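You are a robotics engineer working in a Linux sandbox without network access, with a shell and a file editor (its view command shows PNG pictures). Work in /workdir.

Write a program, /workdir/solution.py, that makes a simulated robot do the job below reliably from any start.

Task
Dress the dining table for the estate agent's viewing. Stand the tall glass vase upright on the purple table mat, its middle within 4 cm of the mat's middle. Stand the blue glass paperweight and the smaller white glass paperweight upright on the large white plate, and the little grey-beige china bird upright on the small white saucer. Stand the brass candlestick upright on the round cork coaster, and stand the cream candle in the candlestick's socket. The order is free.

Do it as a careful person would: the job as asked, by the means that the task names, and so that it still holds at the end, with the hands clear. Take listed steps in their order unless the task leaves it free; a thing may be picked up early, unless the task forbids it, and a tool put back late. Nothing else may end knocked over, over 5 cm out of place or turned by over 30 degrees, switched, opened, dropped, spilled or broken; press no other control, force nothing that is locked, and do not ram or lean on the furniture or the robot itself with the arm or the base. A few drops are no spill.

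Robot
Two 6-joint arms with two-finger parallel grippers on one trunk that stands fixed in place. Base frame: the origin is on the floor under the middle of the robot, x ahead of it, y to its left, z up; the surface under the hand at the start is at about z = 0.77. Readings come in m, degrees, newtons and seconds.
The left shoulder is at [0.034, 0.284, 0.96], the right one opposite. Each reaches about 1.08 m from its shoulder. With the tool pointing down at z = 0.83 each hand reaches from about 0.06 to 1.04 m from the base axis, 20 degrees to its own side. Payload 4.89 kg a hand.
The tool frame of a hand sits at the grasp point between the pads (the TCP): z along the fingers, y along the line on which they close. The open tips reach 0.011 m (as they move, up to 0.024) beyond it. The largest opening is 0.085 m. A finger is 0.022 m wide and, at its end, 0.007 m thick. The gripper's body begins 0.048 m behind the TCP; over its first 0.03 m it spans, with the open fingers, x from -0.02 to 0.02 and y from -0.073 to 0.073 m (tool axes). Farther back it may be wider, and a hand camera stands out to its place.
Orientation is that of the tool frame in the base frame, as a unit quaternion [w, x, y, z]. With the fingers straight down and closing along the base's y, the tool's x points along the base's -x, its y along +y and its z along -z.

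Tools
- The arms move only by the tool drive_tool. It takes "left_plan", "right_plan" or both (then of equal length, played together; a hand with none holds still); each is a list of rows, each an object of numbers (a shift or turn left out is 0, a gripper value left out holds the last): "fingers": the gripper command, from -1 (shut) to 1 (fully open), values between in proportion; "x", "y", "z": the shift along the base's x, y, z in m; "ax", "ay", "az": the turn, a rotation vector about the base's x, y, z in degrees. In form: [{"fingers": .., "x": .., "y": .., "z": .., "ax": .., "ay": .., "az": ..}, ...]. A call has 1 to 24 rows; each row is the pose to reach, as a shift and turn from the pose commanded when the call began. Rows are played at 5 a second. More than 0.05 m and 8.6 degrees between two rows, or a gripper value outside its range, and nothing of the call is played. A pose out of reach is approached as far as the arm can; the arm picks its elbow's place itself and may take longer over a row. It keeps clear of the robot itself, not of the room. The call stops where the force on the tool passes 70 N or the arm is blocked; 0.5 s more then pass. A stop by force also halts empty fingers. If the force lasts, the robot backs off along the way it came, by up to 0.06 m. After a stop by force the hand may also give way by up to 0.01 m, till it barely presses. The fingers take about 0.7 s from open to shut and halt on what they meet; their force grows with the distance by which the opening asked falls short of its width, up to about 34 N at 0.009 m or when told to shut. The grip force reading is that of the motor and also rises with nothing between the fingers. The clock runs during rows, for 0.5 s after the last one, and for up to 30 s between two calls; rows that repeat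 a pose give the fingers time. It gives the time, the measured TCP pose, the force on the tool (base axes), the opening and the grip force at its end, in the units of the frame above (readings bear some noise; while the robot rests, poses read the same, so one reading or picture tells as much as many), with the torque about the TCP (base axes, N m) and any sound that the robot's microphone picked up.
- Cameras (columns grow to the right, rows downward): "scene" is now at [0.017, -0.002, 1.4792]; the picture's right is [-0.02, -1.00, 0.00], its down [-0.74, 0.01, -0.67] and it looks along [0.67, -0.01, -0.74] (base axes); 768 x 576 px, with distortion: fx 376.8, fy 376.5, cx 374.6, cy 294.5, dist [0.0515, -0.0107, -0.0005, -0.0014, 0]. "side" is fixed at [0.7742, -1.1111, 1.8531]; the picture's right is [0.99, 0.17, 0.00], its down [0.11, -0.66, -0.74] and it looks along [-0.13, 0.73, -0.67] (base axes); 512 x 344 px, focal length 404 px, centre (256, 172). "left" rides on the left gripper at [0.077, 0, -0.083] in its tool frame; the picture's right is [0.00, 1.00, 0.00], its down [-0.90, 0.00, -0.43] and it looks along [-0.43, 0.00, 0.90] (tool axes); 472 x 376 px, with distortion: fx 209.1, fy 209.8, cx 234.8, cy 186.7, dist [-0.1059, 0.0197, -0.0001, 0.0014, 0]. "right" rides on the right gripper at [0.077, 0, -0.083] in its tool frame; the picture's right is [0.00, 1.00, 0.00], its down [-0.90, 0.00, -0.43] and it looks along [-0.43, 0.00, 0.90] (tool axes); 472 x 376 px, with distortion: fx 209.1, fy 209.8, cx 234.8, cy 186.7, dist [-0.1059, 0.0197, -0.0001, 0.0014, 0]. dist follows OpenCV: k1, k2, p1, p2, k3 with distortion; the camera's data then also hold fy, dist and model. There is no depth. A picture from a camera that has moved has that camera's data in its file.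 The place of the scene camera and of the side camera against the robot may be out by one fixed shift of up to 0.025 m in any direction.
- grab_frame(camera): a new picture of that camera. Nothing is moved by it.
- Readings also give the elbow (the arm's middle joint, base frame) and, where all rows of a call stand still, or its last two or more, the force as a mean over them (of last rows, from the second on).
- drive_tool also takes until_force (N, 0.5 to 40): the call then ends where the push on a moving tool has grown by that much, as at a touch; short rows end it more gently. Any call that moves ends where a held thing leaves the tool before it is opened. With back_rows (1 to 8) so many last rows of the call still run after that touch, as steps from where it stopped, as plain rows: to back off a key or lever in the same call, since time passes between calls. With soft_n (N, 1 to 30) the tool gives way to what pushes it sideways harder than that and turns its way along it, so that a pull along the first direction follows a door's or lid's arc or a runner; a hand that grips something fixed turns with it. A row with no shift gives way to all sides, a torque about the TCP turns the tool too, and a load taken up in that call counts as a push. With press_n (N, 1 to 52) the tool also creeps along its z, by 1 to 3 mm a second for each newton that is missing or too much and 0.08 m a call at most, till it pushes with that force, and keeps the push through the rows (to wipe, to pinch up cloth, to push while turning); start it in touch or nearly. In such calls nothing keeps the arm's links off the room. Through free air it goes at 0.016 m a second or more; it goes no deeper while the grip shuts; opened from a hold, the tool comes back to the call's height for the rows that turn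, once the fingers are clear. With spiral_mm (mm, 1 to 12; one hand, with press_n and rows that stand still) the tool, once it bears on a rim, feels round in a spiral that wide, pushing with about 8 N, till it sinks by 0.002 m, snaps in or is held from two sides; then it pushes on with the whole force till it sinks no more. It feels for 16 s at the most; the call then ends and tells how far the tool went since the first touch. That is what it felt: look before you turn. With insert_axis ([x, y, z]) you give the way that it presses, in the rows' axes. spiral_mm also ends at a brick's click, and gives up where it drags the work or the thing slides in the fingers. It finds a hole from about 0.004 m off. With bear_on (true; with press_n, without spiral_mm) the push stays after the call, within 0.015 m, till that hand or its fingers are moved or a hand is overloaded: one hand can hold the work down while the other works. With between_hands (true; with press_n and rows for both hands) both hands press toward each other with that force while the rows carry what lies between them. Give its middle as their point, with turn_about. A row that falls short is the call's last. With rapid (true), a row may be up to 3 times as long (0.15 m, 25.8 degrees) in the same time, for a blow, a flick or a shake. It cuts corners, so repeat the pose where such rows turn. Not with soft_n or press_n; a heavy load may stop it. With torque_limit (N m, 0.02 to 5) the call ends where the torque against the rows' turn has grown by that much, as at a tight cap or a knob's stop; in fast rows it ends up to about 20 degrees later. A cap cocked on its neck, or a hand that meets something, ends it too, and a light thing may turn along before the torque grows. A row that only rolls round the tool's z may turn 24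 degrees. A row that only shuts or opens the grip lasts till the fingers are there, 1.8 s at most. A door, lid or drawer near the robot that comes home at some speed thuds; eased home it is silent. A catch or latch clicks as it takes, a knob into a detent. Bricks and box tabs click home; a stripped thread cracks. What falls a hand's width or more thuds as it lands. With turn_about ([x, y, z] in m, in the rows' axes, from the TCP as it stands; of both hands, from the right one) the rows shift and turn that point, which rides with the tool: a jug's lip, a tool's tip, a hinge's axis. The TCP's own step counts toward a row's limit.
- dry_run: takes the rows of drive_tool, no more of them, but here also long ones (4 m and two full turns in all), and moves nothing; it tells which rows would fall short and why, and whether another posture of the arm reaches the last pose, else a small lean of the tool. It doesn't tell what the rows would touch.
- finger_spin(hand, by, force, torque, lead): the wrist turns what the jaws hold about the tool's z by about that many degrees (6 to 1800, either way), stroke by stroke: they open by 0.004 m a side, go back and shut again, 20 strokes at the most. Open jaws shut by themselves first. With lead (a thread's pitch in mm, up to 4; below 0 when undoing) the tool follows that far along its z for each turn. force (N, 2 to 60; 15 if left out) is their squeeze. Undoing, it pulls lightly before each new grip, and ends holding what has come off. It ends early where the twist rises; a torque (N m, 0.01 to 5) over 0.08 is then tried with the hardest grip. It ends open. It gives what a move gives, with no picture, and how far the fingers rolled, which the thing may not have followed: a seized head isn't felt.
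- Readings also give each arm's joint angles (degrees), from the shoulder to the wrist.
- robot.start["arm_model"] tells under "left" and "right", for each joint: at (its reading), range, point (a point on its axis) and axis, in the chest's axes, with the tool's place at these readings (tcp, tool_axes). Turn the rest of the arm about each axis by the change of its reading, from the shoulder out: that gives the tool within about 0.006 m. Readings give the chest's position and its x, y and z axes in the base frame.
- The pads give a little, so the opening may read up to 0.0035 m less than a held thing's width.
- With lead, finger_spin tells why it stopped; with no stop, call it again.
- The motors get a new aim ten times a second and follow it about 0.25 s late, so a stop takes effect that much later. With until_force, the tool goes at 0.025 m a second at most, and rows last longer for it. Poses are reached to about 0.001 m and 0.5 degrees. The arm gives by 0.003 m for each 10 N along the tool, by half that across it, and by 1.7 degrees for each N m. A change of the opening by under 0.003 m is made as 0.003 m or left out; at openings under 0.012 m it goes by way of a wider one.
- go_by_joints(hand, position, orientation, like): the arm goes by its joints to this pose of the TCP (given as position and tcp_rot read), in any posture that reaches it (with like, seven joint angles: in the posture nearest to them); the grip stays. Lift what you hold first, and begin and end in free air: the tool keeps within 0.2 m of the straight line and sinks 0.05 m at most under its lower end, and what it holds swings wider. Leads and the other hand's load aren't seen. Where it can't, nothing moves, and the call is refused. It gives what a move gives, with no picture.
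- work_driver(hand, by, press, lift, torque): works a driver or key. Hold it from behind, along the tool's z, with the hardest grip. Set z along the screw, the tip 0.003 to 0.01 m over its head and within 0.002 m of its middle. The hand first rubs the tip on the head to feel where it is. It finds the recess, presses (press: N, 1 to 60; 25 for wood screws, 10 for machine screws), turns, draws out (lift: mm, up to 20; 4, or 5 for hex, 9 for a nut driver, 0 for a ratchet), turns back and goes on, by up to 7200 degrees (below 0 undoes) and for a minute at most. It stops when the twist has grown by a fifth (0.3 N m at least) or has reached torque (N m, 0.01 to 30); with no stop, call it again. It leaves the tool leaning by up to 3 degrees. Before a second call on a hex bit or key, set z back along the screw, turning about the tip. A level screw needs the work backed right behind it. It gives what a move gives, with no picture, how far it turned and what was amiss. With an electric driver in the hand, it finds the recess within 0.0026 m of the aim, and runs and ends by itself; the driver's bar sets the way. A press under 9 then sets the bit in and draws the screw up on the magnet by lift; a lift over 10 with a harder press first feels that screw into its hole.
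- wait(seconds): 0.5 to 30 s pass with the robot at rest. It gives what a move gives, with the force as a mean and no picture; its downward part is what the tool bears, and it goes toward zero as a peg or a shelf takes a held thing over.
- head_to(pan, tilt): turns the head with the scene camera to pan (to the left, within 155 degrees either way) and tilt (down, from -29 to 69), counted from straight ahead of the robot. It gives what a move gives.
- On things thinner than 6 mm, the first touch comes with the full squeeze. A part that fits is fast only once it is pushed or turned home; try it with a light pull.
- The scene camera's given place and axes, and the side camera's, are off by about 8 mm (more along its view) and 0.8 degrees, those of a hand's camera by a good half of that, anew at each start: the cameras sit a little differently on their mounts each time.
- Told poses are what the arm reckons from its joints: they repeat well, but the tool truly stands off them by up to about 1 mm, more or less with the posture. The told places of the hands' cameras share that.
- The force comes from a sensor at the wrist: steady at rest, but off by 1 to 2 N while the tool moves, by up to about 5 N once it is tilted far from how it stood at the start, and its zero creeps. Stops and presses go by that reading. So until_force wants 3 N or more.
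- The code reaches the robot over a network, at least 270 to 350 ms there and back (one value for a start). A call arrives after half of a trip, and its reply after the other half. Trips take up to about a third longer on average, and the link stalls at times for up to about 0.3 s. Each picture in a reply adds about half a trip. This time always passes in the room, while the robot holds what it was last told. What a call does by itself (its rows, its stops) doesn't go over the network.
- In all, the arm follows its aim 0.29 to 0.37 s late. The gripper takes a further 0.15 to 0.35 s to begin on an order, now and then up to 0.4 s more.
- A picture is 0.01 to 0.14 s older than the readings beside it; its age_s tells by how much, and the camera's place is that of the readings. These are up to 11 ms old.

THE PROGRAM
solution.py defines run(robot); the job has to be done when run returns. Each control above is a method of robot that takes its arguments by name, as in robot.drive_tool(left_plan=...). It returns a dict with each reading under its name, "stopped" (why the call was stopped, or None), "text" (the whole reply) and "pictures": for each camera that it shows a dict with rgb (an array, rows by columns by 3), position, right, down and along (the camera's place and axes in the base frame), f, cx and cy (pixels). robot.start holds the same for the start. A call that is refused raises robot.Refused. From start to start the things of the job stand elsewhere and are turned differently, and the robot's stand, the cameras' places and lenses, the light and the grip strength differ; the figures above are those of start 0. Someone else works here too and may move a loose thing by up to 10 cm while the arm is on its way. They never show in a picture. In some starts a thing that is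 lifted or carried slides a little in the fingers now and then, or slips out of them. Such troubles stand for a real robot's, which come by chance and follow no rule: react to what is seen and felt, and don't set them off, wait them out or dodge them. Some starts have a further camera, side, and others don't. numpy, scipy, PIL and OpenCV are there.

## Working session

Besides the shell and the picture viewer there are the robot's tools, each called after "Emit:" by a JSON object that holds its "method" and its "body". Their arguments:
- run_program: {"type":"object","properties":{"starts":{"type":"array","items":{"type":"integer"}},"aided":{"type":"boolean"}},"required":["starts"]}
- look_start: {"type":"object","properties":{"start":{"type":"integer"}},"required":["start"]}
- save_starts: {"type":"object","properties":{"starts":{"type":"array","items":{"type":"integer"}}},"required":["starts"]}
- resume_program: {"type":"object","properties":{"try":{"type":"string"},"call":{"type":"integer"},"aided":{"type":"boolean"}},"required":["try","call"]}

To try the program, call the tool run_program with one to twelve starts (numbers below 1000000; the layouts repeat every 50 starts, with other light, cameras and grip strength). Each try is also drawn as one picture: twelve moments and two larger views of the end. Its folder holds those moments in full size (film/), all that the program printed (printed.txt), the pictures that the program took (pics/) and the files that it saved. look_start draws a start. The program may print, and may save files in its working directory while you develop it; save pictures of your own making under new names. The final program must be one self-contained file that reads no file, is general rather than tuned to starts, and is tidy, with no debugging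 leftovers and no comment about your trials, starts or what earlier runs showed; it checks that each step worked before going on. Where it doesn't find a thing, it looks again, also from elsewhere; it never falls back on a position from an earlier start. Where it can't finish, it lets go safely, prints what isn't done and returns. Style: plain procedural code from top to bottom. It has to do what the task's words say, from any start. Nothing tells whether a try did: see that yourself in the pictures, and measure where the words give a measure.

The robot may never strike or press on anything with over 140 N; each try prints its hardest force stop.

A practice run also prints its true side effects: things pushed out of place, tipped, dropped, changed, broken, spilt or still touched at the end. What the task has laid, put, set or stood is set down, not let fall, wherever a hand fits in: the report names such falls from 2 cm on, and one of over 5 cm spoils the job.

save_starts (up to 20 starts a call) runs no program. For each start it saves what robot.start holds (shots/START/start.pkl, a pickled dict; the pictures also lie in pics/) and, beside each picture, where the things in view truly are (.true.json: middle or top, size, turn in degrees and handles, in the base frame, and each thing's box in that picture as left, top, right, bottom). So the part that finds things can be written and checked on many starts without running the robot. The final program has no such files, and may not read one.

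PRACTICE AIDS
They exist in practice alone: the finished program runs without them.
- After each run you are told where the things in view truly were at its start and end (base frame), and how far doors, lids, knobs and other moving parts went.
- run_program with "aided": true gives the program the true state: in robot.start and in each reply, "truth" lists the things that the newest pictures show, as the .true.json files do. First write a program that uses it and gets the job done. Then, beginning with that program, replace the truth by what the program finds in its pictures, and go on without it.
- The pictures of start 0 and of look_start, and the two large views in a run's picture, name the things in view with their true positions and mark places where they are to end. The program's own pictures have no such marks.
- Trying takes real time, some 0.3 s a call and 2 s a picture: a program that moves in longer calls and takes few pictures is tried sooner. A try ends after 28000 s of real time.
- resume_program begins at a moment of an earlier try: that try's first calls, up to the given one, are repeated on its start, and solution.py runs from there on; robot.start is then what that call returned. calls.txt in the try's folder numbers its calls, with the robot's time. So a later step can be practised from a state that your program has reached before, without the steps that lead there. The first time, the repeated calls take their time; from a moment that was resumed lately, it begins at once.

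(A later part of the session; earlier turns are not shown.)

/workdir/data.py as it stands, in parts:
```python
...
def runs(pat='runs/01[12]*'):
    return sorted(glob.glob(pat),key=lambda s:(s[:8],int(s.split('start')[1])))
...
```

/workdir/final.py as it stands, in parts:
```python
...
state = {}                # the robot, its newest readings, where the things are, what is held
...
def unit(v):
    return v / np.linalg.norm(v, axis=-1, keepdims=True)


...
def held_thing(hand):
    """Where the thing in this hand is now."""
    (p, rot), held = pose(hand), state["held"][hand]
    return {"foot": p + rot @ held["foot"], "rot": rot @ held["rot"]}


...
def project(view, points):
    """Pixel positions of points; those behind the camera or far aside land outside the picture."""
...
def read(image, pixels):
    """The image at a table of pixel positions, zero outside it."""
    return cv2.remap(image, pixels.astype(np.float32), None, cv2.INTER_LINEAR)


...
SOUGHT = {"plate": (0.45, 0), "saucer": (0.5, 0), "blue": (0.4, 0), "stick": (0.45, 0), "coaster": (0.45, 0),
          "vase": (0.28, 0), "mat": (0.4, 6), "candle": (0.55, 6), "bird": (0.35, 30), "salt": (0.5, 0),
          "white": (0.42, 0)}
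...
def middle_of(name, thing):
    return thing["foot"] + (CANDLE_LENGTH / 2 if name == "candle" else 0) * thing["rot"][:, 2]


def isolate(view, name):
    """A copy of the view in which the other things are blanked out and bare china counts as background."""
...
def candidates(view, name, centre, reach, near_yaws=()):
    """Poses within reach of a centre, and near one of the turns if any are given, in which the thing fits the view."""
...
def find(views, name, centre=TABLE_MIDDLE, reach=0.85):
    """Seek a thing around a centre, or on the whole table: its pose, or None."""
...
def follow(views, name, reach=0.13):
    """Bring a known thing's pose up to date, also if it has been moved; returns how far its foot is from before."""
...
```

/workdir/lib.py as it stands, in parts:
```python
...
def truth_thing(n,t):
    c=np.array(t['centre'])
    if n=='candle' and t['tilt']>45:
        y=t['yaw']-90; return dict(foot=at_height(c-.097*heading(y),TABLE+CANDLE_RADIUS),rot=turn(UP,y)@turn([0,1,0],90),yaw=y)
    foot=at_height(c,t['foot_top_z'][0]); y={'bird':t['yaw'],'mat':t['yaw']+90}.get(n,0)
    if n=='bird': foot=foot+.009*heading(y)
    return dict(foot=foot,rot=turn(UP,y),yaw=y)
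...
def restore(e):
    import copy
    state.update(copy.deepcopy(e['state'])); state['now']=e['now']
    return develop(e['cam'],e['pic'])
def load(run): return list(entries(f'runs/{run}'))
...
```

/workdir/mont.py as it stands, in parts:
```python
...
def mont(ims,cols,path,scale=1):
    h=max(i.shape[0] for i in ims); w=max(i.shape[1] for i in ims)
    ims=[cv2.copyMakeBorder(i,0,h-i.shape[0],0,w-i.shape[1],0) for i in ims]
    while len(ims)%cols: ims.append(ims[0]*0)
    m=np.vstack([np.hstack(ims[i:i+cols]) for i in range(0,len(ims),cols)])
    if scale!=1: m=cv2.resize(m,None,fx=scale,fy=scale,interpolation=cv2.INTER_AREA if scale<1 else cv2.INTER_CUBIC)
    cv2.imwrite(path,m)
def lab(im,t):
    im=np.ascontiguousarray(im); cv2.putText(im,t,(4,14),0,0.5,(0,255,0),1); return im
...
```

View /workdir/viz/a.png

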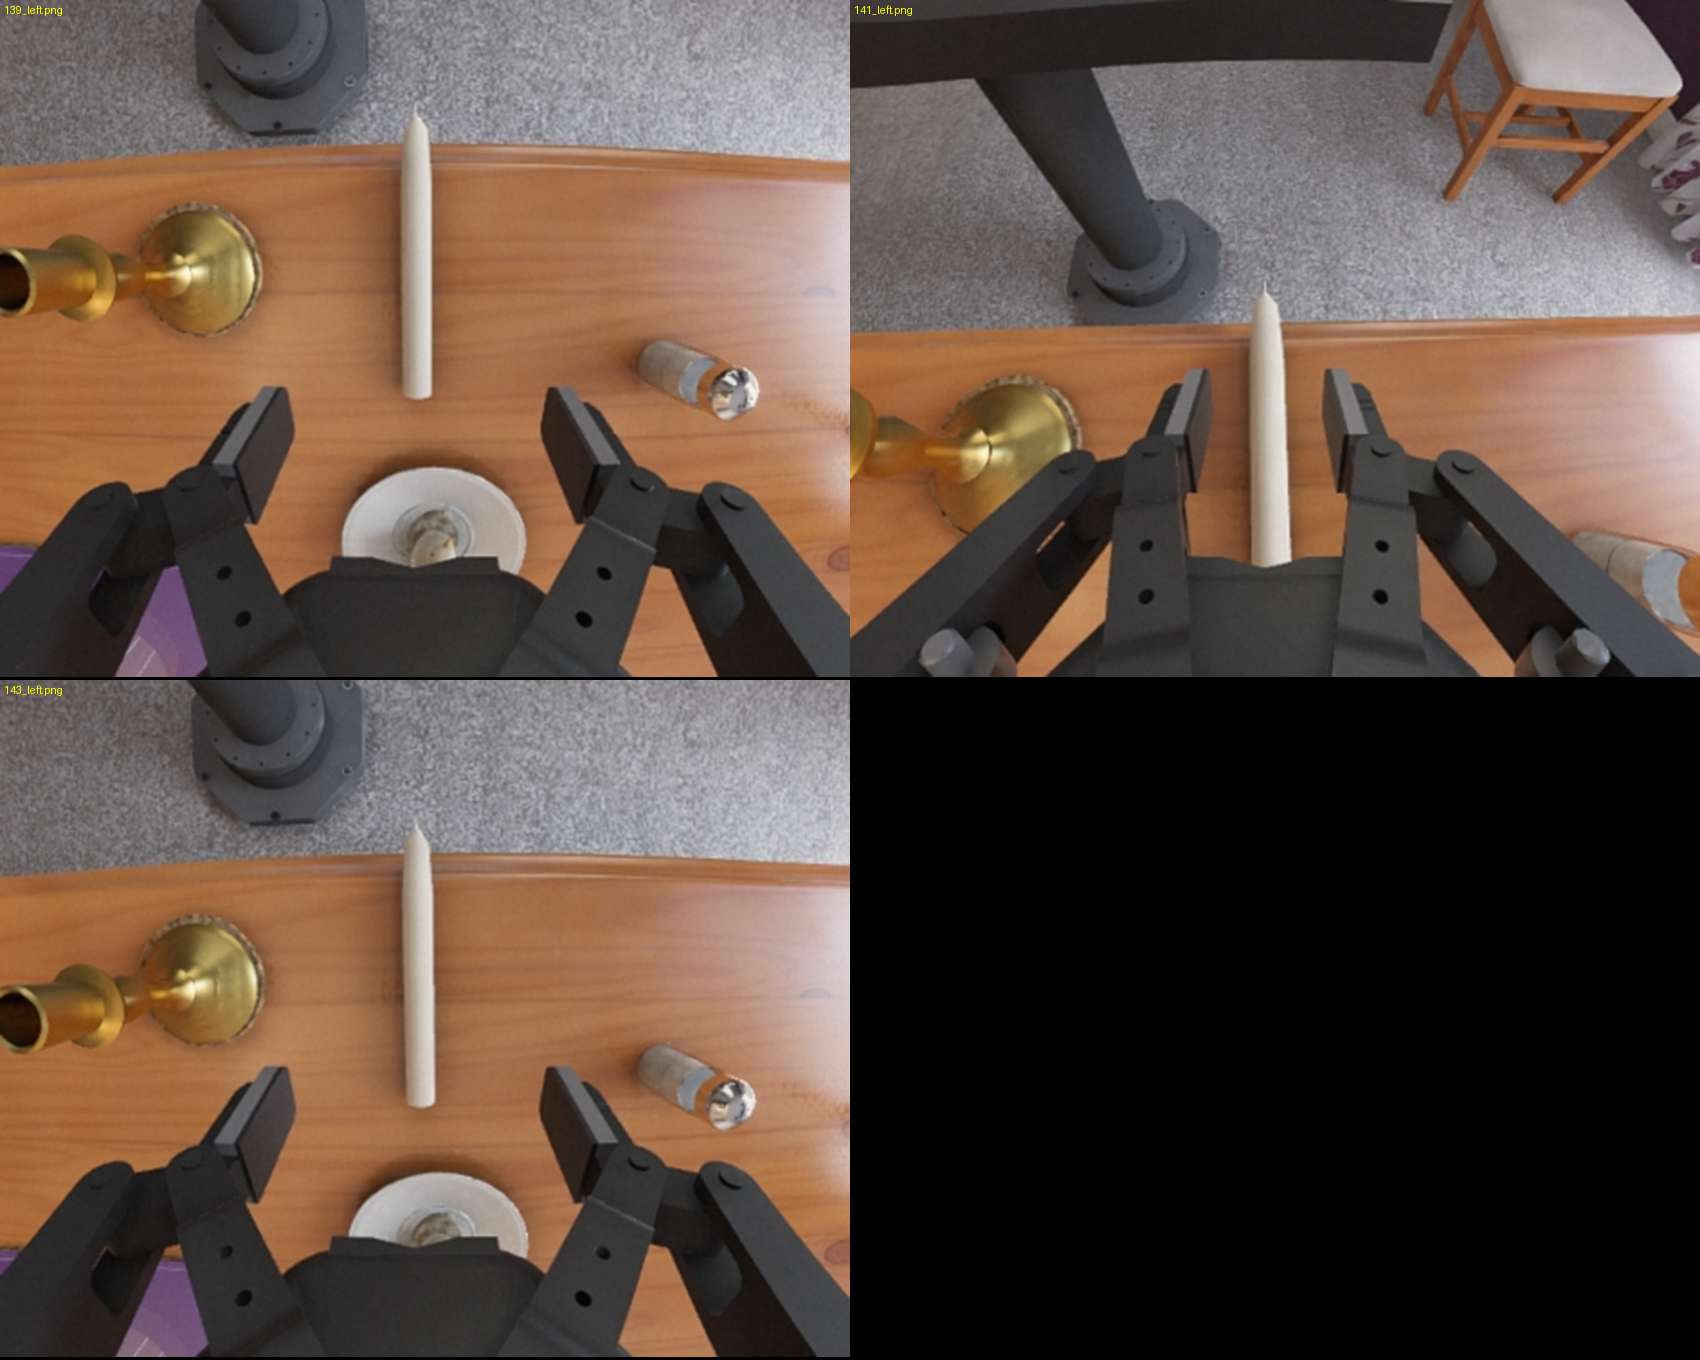

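```bash
cd /workdir && grep -A75 -m1 "do_job:bird$" runs/021_start102/trace.txt | cut -c1-170; grep -m3 " bird <" runs/021_start102/trace.txt; cat data.py mont.py
```

```text
>> do_job:bird
150.9 r14 [0.42, -0.5192, 1.1789] F[0.7, 0.1, -0.2] w0.0785 
>> do_job:bird/close_in:bird
154.9 l11 [0.712, 0.4593, 0.8929] F[-0.9, 0.1, 0.3] w0.0601 
   pic 36 left
   = follow bird 0.0109 <[0.7224, 0.4549, 0.77] y-1 s0.41 ax[0.0, 0.0, 1.0]>
   = close_in bird left False 
>> do_job:bird/close_in:bird
157.9 l2 [0.7225, 0.4543, 0.8934] F[-0.5, 0.3, 0.8] w0.0601 
   pic 37 left
   = follow bird 0.0030 <[0.7241, 0.4524, 0.77] y-7 s0.37 ax[0.0, 0.0, 1.0]>
161.8 l10 [0.7239, 0.4521, 0.8477] F[-0.1, 0.2, 0.9] w0.0601 
   pic 38 left
   = follow bird 0.0179 <[0.7421, 0.4532, 0.77] y231 s0.43 ax[0.0, 0.0, 1.0]>
   = close_in bird left False 
164.7 l4 [0.7241, 0.4523, 0.8932] F[-0.3, -0.1, 0.3] w0.0601 
>> do_job:bird/close_in:bird
167.7 l8 [0.7421, 0.4535, 0.8928] F[-0.8, 0.7, 0.4] w0.0601 
   pic 39 left
   = follow bird 0.0492 <[0.7018, 0.4813, 0.77] y239 s0.45 ax[0.0, 0.0, 1.0]>
   = close_in bird left False 
>> do_job:bird/close_in:bird
170.8 l2 [0.7016, 0.4814, 0.8929] F[-0.4, -0.2, 0.3] w0.0601 
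   pic 40 left
   ! follow the bird is not to be seen where it was
   ! close_in the bird is not to be seen where it was
   ! do_job the bird is not to be seen where it was
>> let_go
174.6 l9 [0.7018, 0.481, 1.02] F[0.3, 0.1, -0.1] w0.0601 
>> let_go
>> survey
177.6 l10 [0.5003, 0.3606, 1.1992] F[0.9, 0.0, -0.2] w0.0848 
180.5 r5 [0.4996, -0.3608, 1.1994] F[0.2, -0.1, 0.6] w0.0853 
   pic 41 scene
   pic 42 left
   pic 43 right
   = take_stock None 
   plate <[0.8923, -0.4137, 0.77] y0 s0.99 ax[0.0, 0.0, 1.0]>
    saucer <[0.9171, 0.2707, 0.77] y0 s0.95 ax[0.0, 0.0, 1.0]>
    stick <[0.6762, 0.3388, 0.77] y0 s0.83 ax[0.0, 0.0, 1.0]>
    coaster <[0.6702, 0.1204, 0.77] y0 s0.93 ax[0.0, 0.0, 1.0]>
    vase <[0.9898, -0.0373, 0.776] y0 s0.62 ax[0.0, 0.0, 1.0]>
    mat <[0.9872, -0.0393, 0.77] y0 s0.94 ax[0.0, 0.0, 1.0]>
    candle <[0.7169, 0.2638, 0.7805] y180 s0.90 ax[-1.0, 0.0, 0.0]>
    bird <[0.7109, 0.4584, 0.77] y372 s0.71 ax[0.0, 0.0, 1.0]>
    salt <[0.813, 0.806, 0.77] y0 s0.54 ax[0.0, 0.0, 1.0]>
    blue <[0.93, -0.4114, 0.776] y0 s0.58 ax[0.0, 0.0, 1.0]>
    white <[0.846, -0.4161, 0.776] y0 s0.76 ax[0.0, 0.0, 1.0]>

>> do_job:bird
185.0 r5 [0.4195, -0.52, 1.1804] F[0.8, 0.5, 0.3] w0.0853 
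>> do_job:bird/close_in:bird
188.5 l10 [0.7109, 0.4582, 0.8928] F[0.0, -0.1, 0.8] w0.0601 
   pic 44 left
   = follow bird 0.0126 <[0.7227, 0.4541, 0.77] y-3 s0.41 ax[0.0, 0.0, 1.0]>
   = close_in bird left False 
>> do_job:bird/close_in:bird
191.6 l3 [0.7225, 0.454, 0.8934] F[-0.2, 0.4, 0.5] w0.0601 
   pic 45 left
   = follow bird 0.0033 <[0.7224, 0.4508, 0.77] y-10 s0.42 ax[0.0, 0.0, 1.0]>
195.6 l10 [0.7224, 0.451, 0.8486] F[0.5, 0.2, 0.7] w0.0601 
   pic 46 left
   = follow bird 0.0205 <[0.7429, 0.4492, 0.77] y89 s0.43 ax[0.0, 0.0, 1.0]>
   = close_in bird left False 
198.2 l3 [0.7223, 0.451, 0.893] F[-0.4, 0.1, 0.0] w0.0601 
>> do_job:bird/close_in:bird
202.5 l14 [0.7428, 0.4494, 0.8925] F[-0.9, -0.2, 0.1] w0.0601 
   pic 47 left
   = follow bird 0.0820 <[0.6777, 0.4989, 0.77] y271 s0.57 ax[0.0, 0.0, 1.0]>
   = close_in bird left False 
>> do_job:bird/close_in:bird
205.5 l3 [0.6775, 0.4987, 0.8927] F[-0.2, -0.3, 0.3] w0.0601 
   pic 48 left
   = follow bird 0.0389 <[0.7072, 0.4735, 0.77] y294 s0.34 ax[0.0, 0.0, 1.0]>
   = close_in bird left False 
>> do_job:bird/close_in:bird
    bird <[0.7122, 0.4587, 0.77] y373 s0.76 ax[0.0, 0.0, 1.0]>
    bird <[0.7109, 0.4584, 0.77] y372 s0.71 ax[0.0, 0.0, 1.0]>
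    bird <[0.7115, 0.459, 0.77] y366 s0.71 ax[0.0, 0.0, 1.0]>
import pickle,glob,numpy as np
def runs(pat='runs/01[12]*'):
    return sorted(glob.glob(pat),key=lambda s:(s[:8],int(s.split('start')[1])))
def entries(pat='runs/01[12]*',want=lambda e:True):
    for d in runs(pat):
        try: L=pickle.load(open(d+'/log.pkl','rb'))
        except FileNotFoundError: continue
        for i,e in enumerate(L):
            e['id']=f"{d[5:8]}s{d.split('start')[1]}#{i}"; e['run']=d
            for k in('position','right','down','along','dist'): e['pic'][k]=np.array(e['pic'][k],float)
            if want(e): yield e
import sys,pickle,cv2,numpy as np,glob
def mont(ims,cols,path,scale=1):
    h=max(i.shape[0] for i in ims); w=max(i.shape[1] for i in ims)
    ims=[cv2.copyMakeBorder(i,0,h-i.shape[0],0,w-i.shape[1],0) for i in ims]
    while len(ims)%cols: ims.append(ims[0]*0)
    m=np.vstack([np.hstack(ims[i:i+cols]) for i in range(0,len(ims),cols)])
    if scale!=1: m=cv2.resize(m,None,fx=scale,fy=scale,interpolation=cv2.INTER_AREA if scale<1 else cv2.INTER_CUBIC)
    cv2.imwrite(path,m)
def lab(im,t):
    im=np.ascontiguousarray(im); cv2.putText(im,t,(4,14),0,0.5,(0,255,0),1); return im
if __name__=='__main__':
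    L=pickle.load(open(glob.glob(f'runs/{sys.argv[1]}*/log.pkl')[0],'rb'))
    keys=sys.argv[3:]
    ims=[lab(e['pic']['rgb'][:,:,::-1].copy(),f"{i} {e['cam']} {e['tag']}") for i,e in enumerate(L) if any(k==str(i) or (not k.isdigit() and k in e['cam']+' '+e['tag']) for k in keys)]
    mont(ims,int(sys.argv[2]),'viz/a.png')
```

```bash
cd /workdir && python3 mont.py 021_start102 3 41 42 43 36 44 46
```

```text
(no output)
```

View /workdir/viz/a.png

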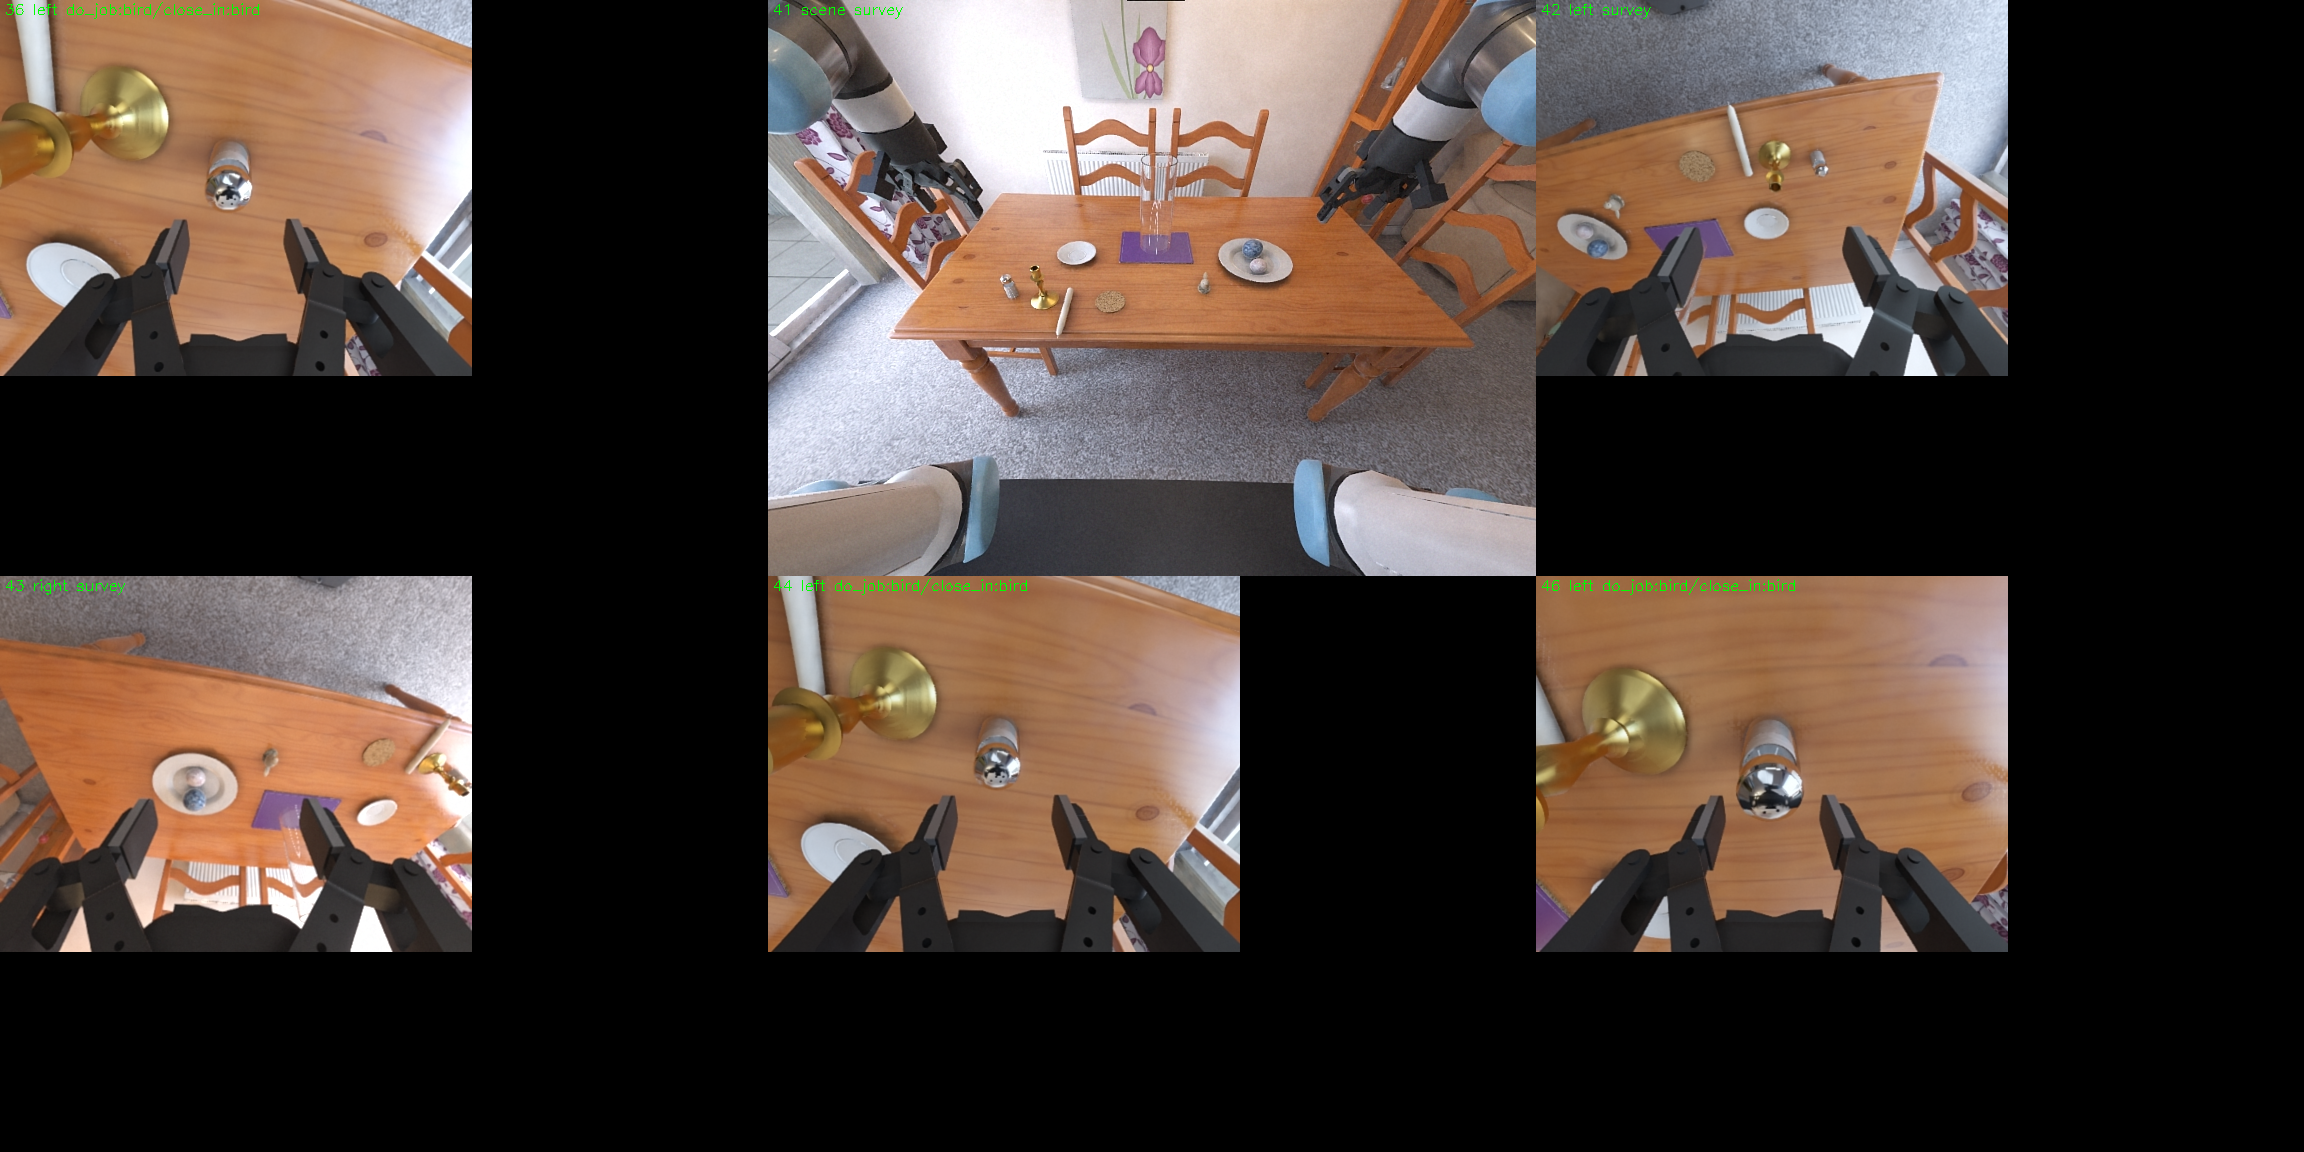

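```bash
cd /workdir && ls -d runs/0{13,14,15,16,17,18,19,21}* | cut -c6-8 | uniq -c | tr '\n' ' '; cat > t30.py <<'E'
from lib import *
import sys,copy
part=int(sys.argv[1]); out=[]
R=[r for r in runs('runs/0[12]*') if r[5:8] in('014','017','018','019','021')]
for r in R[part::2]:
    L=load(r[5:])
    if not L: continue
    T={}
    es=[e for e in L if e['tag']=='survey'][:3]
    for e in es: T.update(e['truth'])
    views=[restore(e) for e in es]
    state['things']={}
    for n in list(SOUGHT)[:8]:
        f=n in T and find(views,n,np.array(T[n]['centre']),0.05)
        if f: state['things'][n]=f
    keep=dict(SOUGHT)
    row={}
    for m in('bird','salt','white'):
        SOUGHT[m]=(0.1,keep[m][1])
        for x in('bird','salt','white'):
            if x in T:
                f=find(views,m,np.array(T[x]['centre']),0.05); row[m,x]=f['score'] if f else 0
        SOUGHT[m]=keep[m]
    print(r[5:],' | '.join(' '.join(f"{row.get((m,x),np.nan):.2f}" for x in('bird','salt','white')) for m in('bird','salt','white')),flush=True)
E
(python3 t30.py 0 > o0.txt &  python3 t30.py 1 > o1.txt; wait); echo 'model bird | salt | white, on true (bird salt white)'; sort o0.txt o1.txt
```

```text
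      2 013      12 014       1 015       1 016      12 017      10 018      10 019       4 021 model bird | salt | white, on true (bird salt white)
014_start11 0.93 0.52 0.55 | 0.44 0.76 0.37 | 0.43 0.38 0.72
014_start12 0.87 0.60 0.56 | 0.35 0.78 0.53 | 0.43 0.34 0.78
014_start14 0.86 0.53 0.56 | 0.36 0.80 0.47 | 0.35 0.37 0.83
014_start16 0.88 0.66 0.55 | 0.42 0.79 0.44 | 0.44 0.36 0.85
014_start17 0.89 0.60 0.59 | 0.38 0.80 0.42 | 0.49 0.35 0.89
014_start19 0.85 nan 0.57 | 0.40 nan 0.43 | 0.46 nan 0.88
014_start20 0.92 0.63 0.58 | 0.41 0.84 0.39 | 0.43 0.36 0.82
014_start21 0.91 0.62 0.60 | 0.39 0.85 0.39 | 0.46 0.37 0.86
014_start22 0.87 0.57 0.55 | 0.40 0.77 0.48 | 0.47 0.36 0.79
014_start3 0.82 nan 0.59 | 0.41 nan 0.47 | 0.36 nan 0.89
014_start5 0.92 nan 0.59 | 0.40 nan 0.38 | 0.42 nan 0.85
014_start8 0.88 0.54 0.53 | 0.37 0.77 0.38 | 0.46 0.35 0.68
017_start14 0.85 0.53 0.56 | 0.35 0.79 0.47 | 0.35 0.37 0.84
017_start23 0.88 nan 0.60 | 0.38 nan 0.44 | 0.47 nan 0.88
017_start24 0.93 0.56 0.57 | 0.31 0.78 0.40 | 0.37 0.35 0.85
017_start25 0.85 nan 0.58 | 0.42 nan 0.39 | 0.38 nan 0.79
017_start26 0.77 0.50 0.58 | 0.39 0.69 0.36 | 0.31 0.34 0.78
017_start27 0.89 nan 0.62 | 0.46 nan 0.36 | 0.45 nan 0.85
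017_start28 0.95 nan 0.63 | 0.41 nan 0.37 | 0.46 nan 0.88
017_start29 0.90 0.68 0.59 | 0.45 0.85 0.44 | 0.41 0.40 0.88
017_start30 0.81 nan 0.56 | 0.31 nan 0.40 | 0.41 nan 0.70
017_start31 0.93 nan 0.63 | 0.46 nan 0.36 | 0.49 nan 0.87
017_start32 0.93 0.70 0.62 | 0.43 0.85 0.45 | 0.40 0.35 0.89
017_start33 0.93 0.68 0.62 | 0.39 0.80 0.38 | 0.46 0.35 0.85
018_start34 0.84 0.65 0.60 | 0.40 0.84 0.41 | 0.42 0.35 0.84
018_start35 0.72 0.60 0.58 | 0.36 0.74 0.42 | 0.39 0.31 0.85
018_start36 0.88 0.60 0.60 | 0.36 0.75 0.42 | 0.45 0.33 0.83
018_start37 0.89 nan 0.60 | 0.41 nan 0.38 | 0.43 nan 0.85
018_start38 0.91 0.54 0.58 | 0.40 0.74 0.41 | 0.41 0.32 0.84
018_start39 0.82 0.65 0.58 | 0.38 0.84 0.40 | 0.41 0.37 0.84
018_start40 0.94 0.53 0.59 | 0.43 0.71 0.47 | 0.44 0.33 0.84
018_start41 0.86 0.50 0.53 | 0.44 0.73 0.50 | 0.47 0.36 0.81
018_start42 0.89 nan 0.60 | 0.53 nan 0.37 | 0.54 nan 0.82
018_start43 0.93 0.57 0.57 | 0.38 0.86 0.41 | 0.41 0.40 0.85
019_start0 0.94 0.65 0.57 | 0.43 0.87 0.39 | 0.46 0.35 0.88
019_start34 0.85 0.64 0.60 | 0.41 0.82 0.39 | 0.41 0.37 0.83
019_start36 0.91 0.61 0.61 | 0.37 0.74 0.41 | 0.45 0.33 0.84
019_start40 0.94 0.53 0.61 | 0.40 0.71 0.47 | 0.44 0.34 0.84
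019_start44 0.85 0.51 0.56 | 0.44 0.73 0.47 | 0.37 0.34 0.81
019_start45 0.78 0.61 0.55 | 0.35 0.81 0.38 | 0.36 0.38 0.84
019_start46 0.95 0.69 0.58 | 0.43 0.87 0.40 | 0.53 0.40 0.88
019_start47 0.73 0.58 0.61 | 0.38 0.76 0.39 | 0.33 0.34 0.82
019_start48 0.85 nan 0.63 | 0.36 nan 0.37 | 0.42 nan 0.88
019_start49 0.94 0.64 0.60 | 0.42 0.76 0.41 | 0.50 0.34 0.85
021_start102 0.63 0.77 0.62 | 0.44 0.87 0.41 | 0.33 0.33 0.88
021_start105 0.94 nan 0.56 | 0.39 nan 0.40 | 0.45 nan 0.85
021_start107 0.93 0.61 0.67 | 0.38 0.81 0.31 | 0.45 0.36 0.78
021_start108 0.88 0.54 0.53 | 0.35 0.76 0.43 | 0.47 0.36 0.71
```

```bash
cd /workdir && cat > t31.py <<'E'
from lib import *
import sys,copy,pickle
R=[r for r in runs('runs/0[12]*') if r[5:8] in('013','014','015','016','017','018','019','021')]
D=[]
for r in R:
    for e in load(r[5:]):
        if e['tag'].endswith('inspect_candle') and 'candle' in e['truth'] and 'state' in e: D.append(e)
pickle.dump(D,open('insp.pkl','wb')); print(len(D))
E
python3 t31.py; cat > t32.py <<'E'
from lib import *
D=pickle.load(open('insp.pkl','rb'))
def taper(view,end,outward):
    across=unit(np.cross(outward,end-view['position']))
    along,aside=np.arange(-0.05,0.02,0.001),np.arange(-0.015,0.0151,0.001)
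    pixels=project(view,end+along[:,None,None]*outward+aside[:,None]*across)
    width=read(view['share']['china'],pixels).sum(1)
    seen=read(view['seen'],pixels).min(1)
    return width,seen,pixels
ims=[]
for e in D:
    v=restore(e); 
    try: follow([v],'candle')
    except Trouble: print(e['id'],'lost'); continue
    c=state['things']['candle']; t=truth_thing('candle',e['truth']['candle'])
    iv=isolate(v,'candle'); mid=middle_of('candle',c); ax=c['rot'][:,2]*np.sign(c['rot'][:,2]@t['rot'][:,2])
    both=candidates(iv,'candle',mid,0.02,(c['yaw'],c['yaw']+180))
    good=[f['score'] for f in both if f['rot'][:,2]@ax>0]; bad=[f['score'] for f in both if f['rot'][:,2]@ax<0]
    s=f"{e['id']:12s} y{t['yaw']:5.0f} {max(good,default=0):.2f} {max(bad,default=0):.2f} "
    row=[]
    for sg in(-1,1):
        w,seen,px=taper(iv,mid+sg*.097*ax,sg*ax); full=np.median(w[:15]); w=w/full
        last=np.argmax(w<0.15) if (w<.15).any() else -1
        s+=f" | full {full:4.1f} end {last-50:3d} taper {(w[:last]<0.8).sum():2d} seen {seen[:last+2].min():.1f}"
        row.append(read(e['pic']['rgb'][:,:,::-1].copy(),px))
    print(s); ims.append(cv2.resize(np.hstack(row),None,fx=2,fy=2))
mont(ims,14,'viz/a.png')
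E
python3 t32.py
```

```text
82
013s7#50     y -180 0.82 0.80  | full 19.3 end   8 taper  5 seen 1.0 | full 19.1 end -51 taper  0 seen 1.0
013s7#71     y  -39 0.97 0.93  | full 23.1 end  -1 taper  1 seen 0.0 | full 21.6 end   0 taper 17 seen 1.0
013s7#85     y  -39 0.91 0.96  | full 23.0 end  -1 taper  2 seen 0.0 | full 21.9 end   1 taper 15 seen 1.0
013s7#97     y -180 0.88 0.84  | full 19.1 end   8 taper  4 seen 1.0 | full 19.2 end   2 taper 11 seen 1.0
013s9#52     y -180 0.88 0.84  | full 20.0 end   7 taper  3 seen 1.0 | full 19.7 end -51 taper  0 seen 1.0
014s3#51     y -180 0.87 0.86  | full 18.5 end   6 taper  3 seen 1.0 | full 19.3 end -51 taper  0 seen 1.0
014s5#58     y -180 0.94 0.92  | full 19.8 end   5 taper  2 seen 1.0 | full 19.5 end -51 taper  0 seen 1.0
014s8#57     y -180 0.95 0.92  | full 19.9 end   5 taper  3 seen 1.0 | full 19.7 end -51 taper  0 seen 1.0
014s11#50    y -180 0.93 0.90  | full 19.2 end   5 taper  2 seen 1.0 | full 19.3 end -51 taper  0 seen 1.0
014s12#50    y -180 0.94 0.93  | full 19.6 end   5 taper  3 seen 1.0 | full 20.0 end -51 taper  0 seen 1.0
014s14#56    y -180 0.96 0.94  | full 20.0 end   5 taper  3 seen 1.0 | full 20.6 end -51 taper  0 seen 1.0
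014s16#51    y -180 0.90 0.88  | full 19.0 end   6 taper  3 seen 1.0 | full 19.0 end -51 taper  0 seen 1.0
014s17#62    y -180 0.90 0.87  | full 19.2 end   5 taper  2 seen 1.0 | full 18.8 end -51 taper  0 seen 1.0
014s19#51    y -180 0.90 0.89  | full 18.7 end  -1 taper  3 seen 1.0 | full 19.6 end -51 taper  0 seen 1.0
014s20#50    y -180 0.95 0.93  | full 20.1 end   6 taper  3 seen 1.0 | full 19.7 end -51 taper  0 seen 1.0
014s21#50    y -180 0.90 0.90  | full 19.1 end   5 taper  3 seen 1.0 | full 19.7 end -51 taper  0 seen 1.0
014s22#50    y -180 0.94 0.91  | full 19.8 end   6 taper  3 seen 1.0 | full 19.5 end -51 taper  0 seen 1.0
014s22#54    y -180 0.92 0.84  | full 19.0 end   5 taper  3 seen 1.0 | full 19.3 end   1 taper 11 seen 1.0
017s14#56    y -180 0.95 0.92  | full 19.6 end   6 taper  3 seen 1.0 | full 20.4 end -51 taper  0 seen 1.0
017s23#55    y -180 0.93 0.91  | full 19.9 end  -1 taper  2 seen 1.0 | full 20.5 end -51 taper  0 seen 1.0
017s24#50    y -180 0.98 0.95  | full 21.6 end   5 taper  3 seen 1.0 | full 21.4 end -51 taper  0 seen 1.0
017s25#67    y -180 0.94 0.91  | full 19.4 end   5 taper  3 seen 1.0 | full 19.6 end -51 taper  0 seen 1.0
017s26#51    y -180 0.94 0.92  | full 19.9 end   5 taper  3 seen 1.0 | full 19.9 end -51 taper  0 seen 1.0
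017s27#50    y -180 0.97 0.94  | full 20.6 end   6 taper  4 seen 1.0 | full 20.0 end -51 taper  0 seen 1.0
017s28#51    y -180 0.93 0.90  | full 18.6 end  -1 taper  2 seen 1.0 | full 20.0 end -51 taper  0 seen 1.0
017s29#56    y -180 0.92 0.91  | full 19.8 end   5 taper  3 seen 1.0 | full 20.0 end -51 taper  0 seen 1.0
017s30#50    y -180 0.91 0.90  | full 19.4 end   5 taper  3 seen 1.0 | full 18.9 end -51 taper  0 seen 1.0
017s31#58    y -180 0.93 0.91  | full 19.4 end   5 taper  3 seen 1.0 | full 19.8 end -51 taper  0 seen 1.0
017s32#51    y -180 0.96 0.93  | full 19.7 end   5 taper  2 seen 1.0 | full 19.9 end -51 taper  0 seen 1.0
017s33#51    y -180 0.97 0.95  | full 20.1 end  -1 taper  3 seen 1.0 | full 20.7 end -51 taper  0 seen 1.0
018s34#57    y -180 0.94 0.92  | full 19.8 end   6 taper  4 seen 1.0 | full 20.2 end -51 taper  0 seen 1.0
018s34#64    y -168 0.90 0.83  | full 19.2 end   5 taper  3 seen 1.0 | full 19.1 end   1 taper 11 seen 1.0
018s34#69    y -174 0.94 0.87  | full 19.7 end   5 taper  3 seen 1.0 | full 19.9 end   0 taper 12 seen 1.0
018s35#50    y -180 0.91 0.90  | full 19.2 end  -2 taper  2 seen 1.0 | full 20.4 end -51 taper  0 seen 1.0
018s35#57    y  -67 0.97 0.90  | full 20.9 end   5 taper  2 seen 1.0 | full 20.5 end  -1 taper 18 seen 1.0
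018s35#60    y  -67 0.97 0.91  | full 21.2 end   5 taper  3 seen 1.0 | full 20.9 end  -1 taper 19 seen 1.0
018s35#63    y  -67 0.97 0.91  | full 21.3 end   5 taper  3 seen 1.0 | full 20.7 end  -1 taper 17 seen 1.0
018s36#50    y -180 0.98 0.95  | full 21.0 end  -2 taper  2 seen 1.0 | full 20.7 end -51 taper  0 seen 1.0
018s36#57    y   23 0.85 0.79  | full 18.2 end   5 taper  2 seen 1.0 | full 19.3 end   1 taper 11 seen 1.0
018s36#61    y -180 0.98 0.91  | full 20.4 end   5 taper  3 seen 1.0 | full 20.5 end   1 taper 12 seen 1.0
018s36#66    y -179 0.97 0.91  | full 20.3 end   5 taper  3 seen 1.0 | full 20.3 end   1 taper 13 seen 1.0
018s36#70    y -179 0.98 0.91  | full 20.1 end   5 taper  3 seen 1.0 | full 20.7 end   1 taper 14 seen 1.0
018s37#62    y -180 0.95 0.93  | full 20.2 end   6 taper  4 seen 1.0 | full 20.1 end -51 taper  0 seen 1.0
018s37#69    y  -13 0.97 0.90  | full 20.9 end   5 taper  3 seen 1.0 | full 20.4 end   1 taper 11 seen 1.0
018s38#50    y -180 0.96 0.94  | full 20.0 end   5 taper  3 seen 1.0 | full 19.9 end -51 taper  0 seen 1.0
018s38#57    y -269 0.99 0.93  | full 21.3 end   5 taper  2 seen 1.0 | full 21.4 end   1 taper 14 seen 1.0
018s39#50    y -180 0.96 0.93  | full 20.0 end   6 taper  3 seen 1.0 | full 20.3 end -51 taper  0 seen 1.0
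018s39#53    y -180 0.97 0.94  | full 20.7 end   5 taper  3 seen 1.0 | full 20.7 end -51 taper  0 seen 1.0
018s39#60    y -145 0.92 0.84  | full 21.2 end   5 taper  3 seen 1.0 | full 19.5 end   1 taper 14 seen 1.0
018s40#50    y -180 0.87 0.86  | full 18.9 end  -2 taper  2 seen 1.0 | full 18.9 end -51 taper  0 seen 1.0
018s40#57    y  -25 0.93 0.86  | full 20.9 end   5 taper  3 seen 1.0 | full 19.3 end   0 taper 14 seen 1.0
018s41#50    y -180 0.96 0.94  | full 20.2 end   5 taper  3 seen 1.0 | full 20.1 end -51 taper  0 seen 1.0
018s41#57    y -203 0.98 0.92  | full 20.3 end   5 taper  3 seen 1.0 | full 20.3 end   0 taper 12 seen 1.0
018s42#52    y -180 0.94 0.92  | full 19.7 end   5 taper  3 seen 1.0 | full 20.6 end -51 taper  0 seen 1.0
018s42#59    y -267 0.99 0.93  | full 21.6 end   5 taper  3 seen 1.0 | full 21.4 end   1 taper 11 seen 1.0
018s43#50    y -180 0.97 0.94  | full 20.6 end   5 taper  3 seen 1.0 | full 19.8 end -51 taper  0 seen 1.0
018s43#57    y -151 0.96 0.93  | full 20.8 end   5 taper  3 seen 1.0 | full 21.7 end -51 taper  0 seen 0.2
019s0#57     y -180 0.95 0.92  | full 19.5 end   5 taper  2 seen 1.0 | full 20.7 end -51 taper  0 seen 1.0
019s0#64     y   42 0.89 0.85  | full 19.0 end   5 taper  3 seen 1.0 | full 19.8 end   1 taper 11 seen 1.0
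019s34#63    y -180 0.96 0.94  | full 20.0 end   5 taper  3 seen 1.0 | full 20.2 end -51 taper  0 seen 1.0
019s34#70    y  -22 0.96 0.90  | full 21.1 end   5 taper  3 seen 1.0 | full 21.1 end  -1 taper 19 seen 1.0
019s36#50    y -180 0.96 0.94  | full 20.0 end   5 taper  3 seen 1.0 | full 20.8 end -51 taper  0 seen 1.0
019s36#57    y   -4 0.94 0.87  | full 21.0 end   5 taper  3 seen 1.0 | full 18.0 end   0 taper  8 seen 1.0
019s36#61    y -170 0.97 0.93  | full 20.0 end   6 taper  3 seen 1.0 | full 20.2 end -51 taper  3 seen 1.0
019s40#50    y -180 0.93 0.92  | full 19.2 end   5 taper  2 seen 1.0 | full 19.6 end -51 taper  0 seen 1.0
019s40#57    y -169 0.86 0.83  | full 19.1 end   5 taper  3 seen 1.0 | full 18.6 end   6 taper 14 seen 0.0
019s44#50    y -180 0.98 0.95  | full 20.6 end   6 taper  3 seen 1.0 | full 20.6 end -51 taper  0 seen 1.0
019s44#57    y -219 0.98 0.95  | full 21.1 end   5 taper  3 seen 1.0 | full 22.0 end -51 taper  0 seen 0.0
019s45#58    y -180 0.90 0.89  | full 19.2 end   5 taper  2 seen 1.0 | full 19.3 end -51 taper  0 seen 1.0
019s45#65    y  -90 0.96 0.90  | full 21.7 end   5 taper  3 seen 1.0 | full 20.8 end  -2 taper 19 seen 1.0
019s46#50    y -180 0.91 0.90  | full 19.2 end   6 taper  3 seen 1.0 | full 19.3 end -51 taper  0 seen 1.0
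019s46#57    y -229 0.98 0.93  | full 20.6 end   5 taper  3 seen 1.0 | full 20.9 end   1 taper 13 seen 1.0
019s47#50    y -180 0.94 0.91  | full 19.6 end   5 taper  3 seen 1.0 | full 19.5 end -51 taper  0 seen 1.0
019s47#57    y  -86 0.97 0.90  | full 21.3 end   4 taper  2 seen 1.0 | full 20.6 end  -2 taper 16 seen 1.0
019s48#52    y -180 0.88 0.88  | full 18.7 end   5 taper  2 seen 1.0 | full 19.8 end -51 taper  0 seen 1.0
019s48#59    y  -61 0.97 0.90  | full 21.0 end   4 taper  2 seen 1.0 | full 20.2 end  -1 taper 17 seen 1.0
019s49#50    y -180 0.95 0.93  | full 19.9 end   6 taper  3 seen 1.0 | full 19.4 end -51 taper  0 seen 1.0
019s49#57    y -249 0.98 0.92  | full 20.2 end   6 taper  3 seen 1.0 | full 20.3 end   1 taper 11 seen 1.0
021s102#69   y -180 0.94 0.92  | full 19.4 end   5 taper  3 seen 1.0 | full 20.1 end -51 taper  0 seen 1.0
021s105#51   y -180 0.88 0.88  | full 18.5 end   6 taper  3 seen 1.0 | full 19.4 end -51 taper  0 seen 1.0
021s107#57   y -180 0.89 0.85  | full 18.9 end   5 taper  3 seen 1.0 | full 19.0 end -51 taper  0 seen 1.0
021s108#50   y -180 0.94 0.91  | full 19.6 end   5 taper  3 seen 1.0 | full 19.8 end -51 taper  0 seen 1.0
```

View /workdir/viz/a.png

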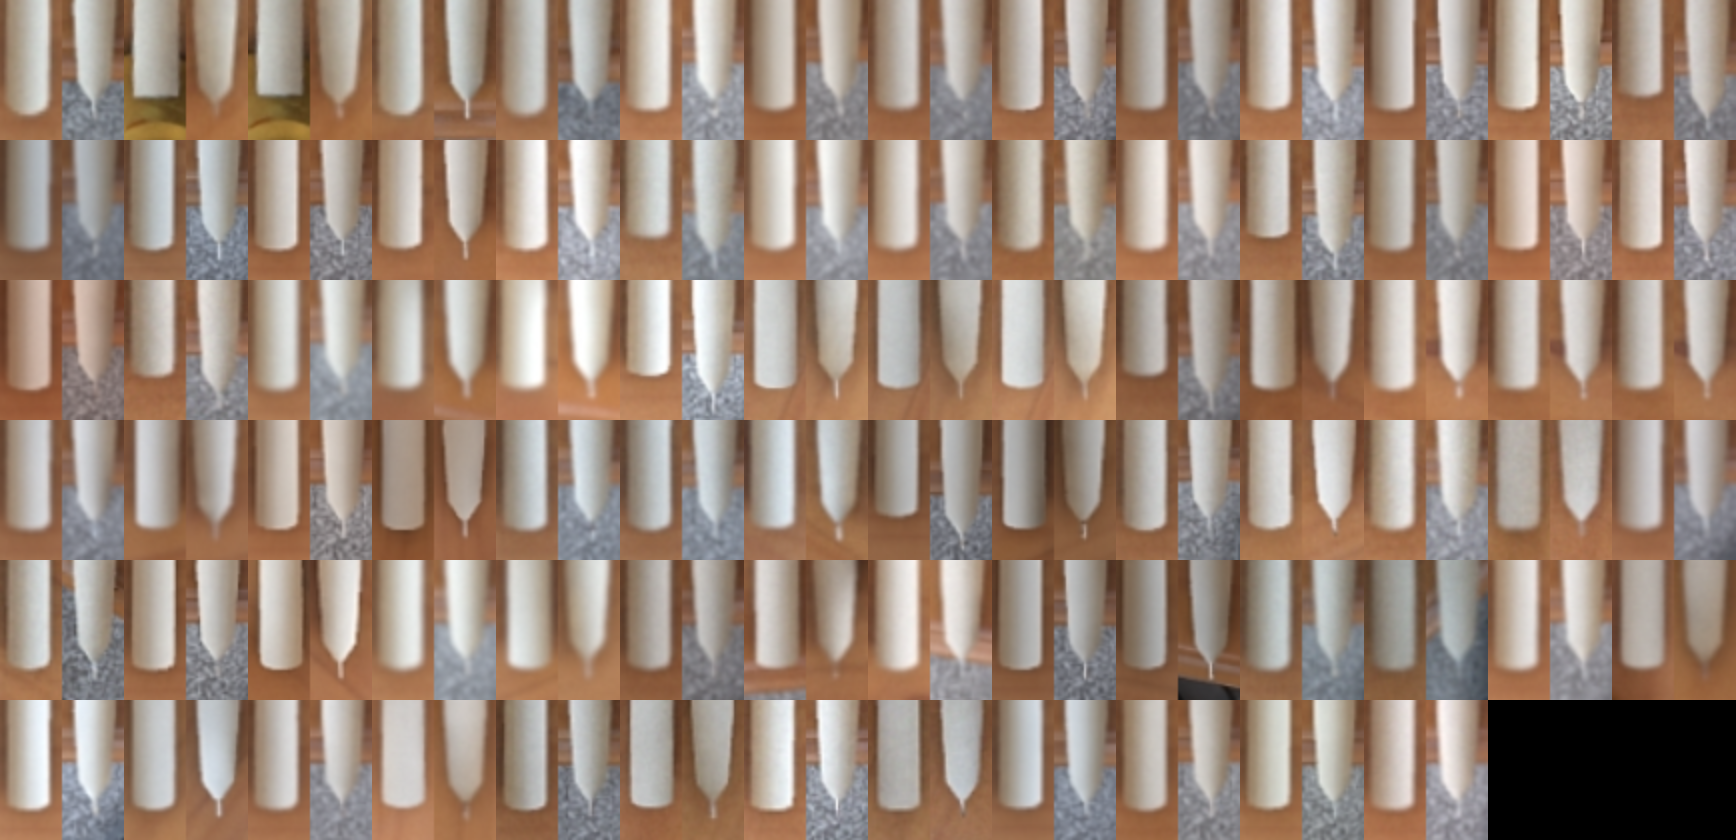

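```bash
cd /workdir && cat > t33.py <<'E'
from lib import *
R=[r for r in runs('runs/0[12]*') if r[5:8] in('013','014','015','016','017','018','019','021')]
D=[]
for r in R:
    ref=None
    for e in load(r[5:]):
        if 'close_in' in e['tag']: ref=e
        elif e['tag'].endswith('glance') and e['cam'] in e['state']['held'] and e['state']['held'][e['cam']]['name']!='candle': D.append((ref,e))
pickle.dump(D,open('hold.pkl','wb')); print(len(D))
import collections
ims=[]; cnt=collections.Counter(); S=collections.defaultdict(list)
for a,b in D:
    h=b['cam']; restore(b); n=state['held'][h]['name']
    s=held_thing(h)['foot'][2]-b['truth'][n]['foot_top_z'][0] if n in b['truth'] else np.nan
    S[n].append(round(s*1000))
    cnt[n]+=1
    if cnt[n] in(1,20,35) or s>.012: ims+=[lab(x['pic']['rgb'][:,:,::-1].copy(),f"{x['id']} {s*1000:.0f}") for x in(a,b)]
for n in S: print(n,sorted(S[n]))
mont(ims,6,'viz/a.png',.65)
E
python3 t33.py
```

```text
200
blue [-1, 0, 0, 0, 0, 0, 0, 0, 0, 0, 0, 0, 0, 0, 0, 0, 0, 0, 0, 0, 0, 0, 0, 0, 0, 0, 0, 0, 0, 0, 1, 1, 1, 1, 1, 1, 1, 1, 1, 1, 1, 1, 1, 1, 2, 2, 3, 4, 4, 5]
white [-1, -1, 0, 0, 0, 0, 0, 0, 0, 0, 0, 0, 0, 0, 0, 0, 0, 0, 0, 0, 0, 0, 0, 0, 0, 0, 0, 0, 0, 0, 0, 0, 1, 1, 1, 1, 1, 1, 1, 1, 1, 1, 1, 1, 1, 1, 1, 3, 4, 5]
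bird [0, 0, 0, 0, 0, 0, 0, 0, 0, 0, 0, 0, 0, 0, 0, 0, 0, 0, 0, 0, 0, 0, 0, 0, 0, 0, 1, 1, 1, 1, 1, 1, 1, 1, 1, 1, 1, 1, 1, 1, 1, 2, 2, 2, 3, 4, 5, 6, 7, 7]
stick [0, 0, 0, 0, 0, 0, 0, 0, 0, 0, 0, 0, 0, 0, 0, 0, 0, 0, 0, 0, 0, 0, 0, 0, 0, 0, 0, 0, 0, 0, 0, 0, 1, 1, 1, 1, 1, 1, 1, 1, 1, 1, 1, 1, 1, 1, 2, 6, 7, 25]
```

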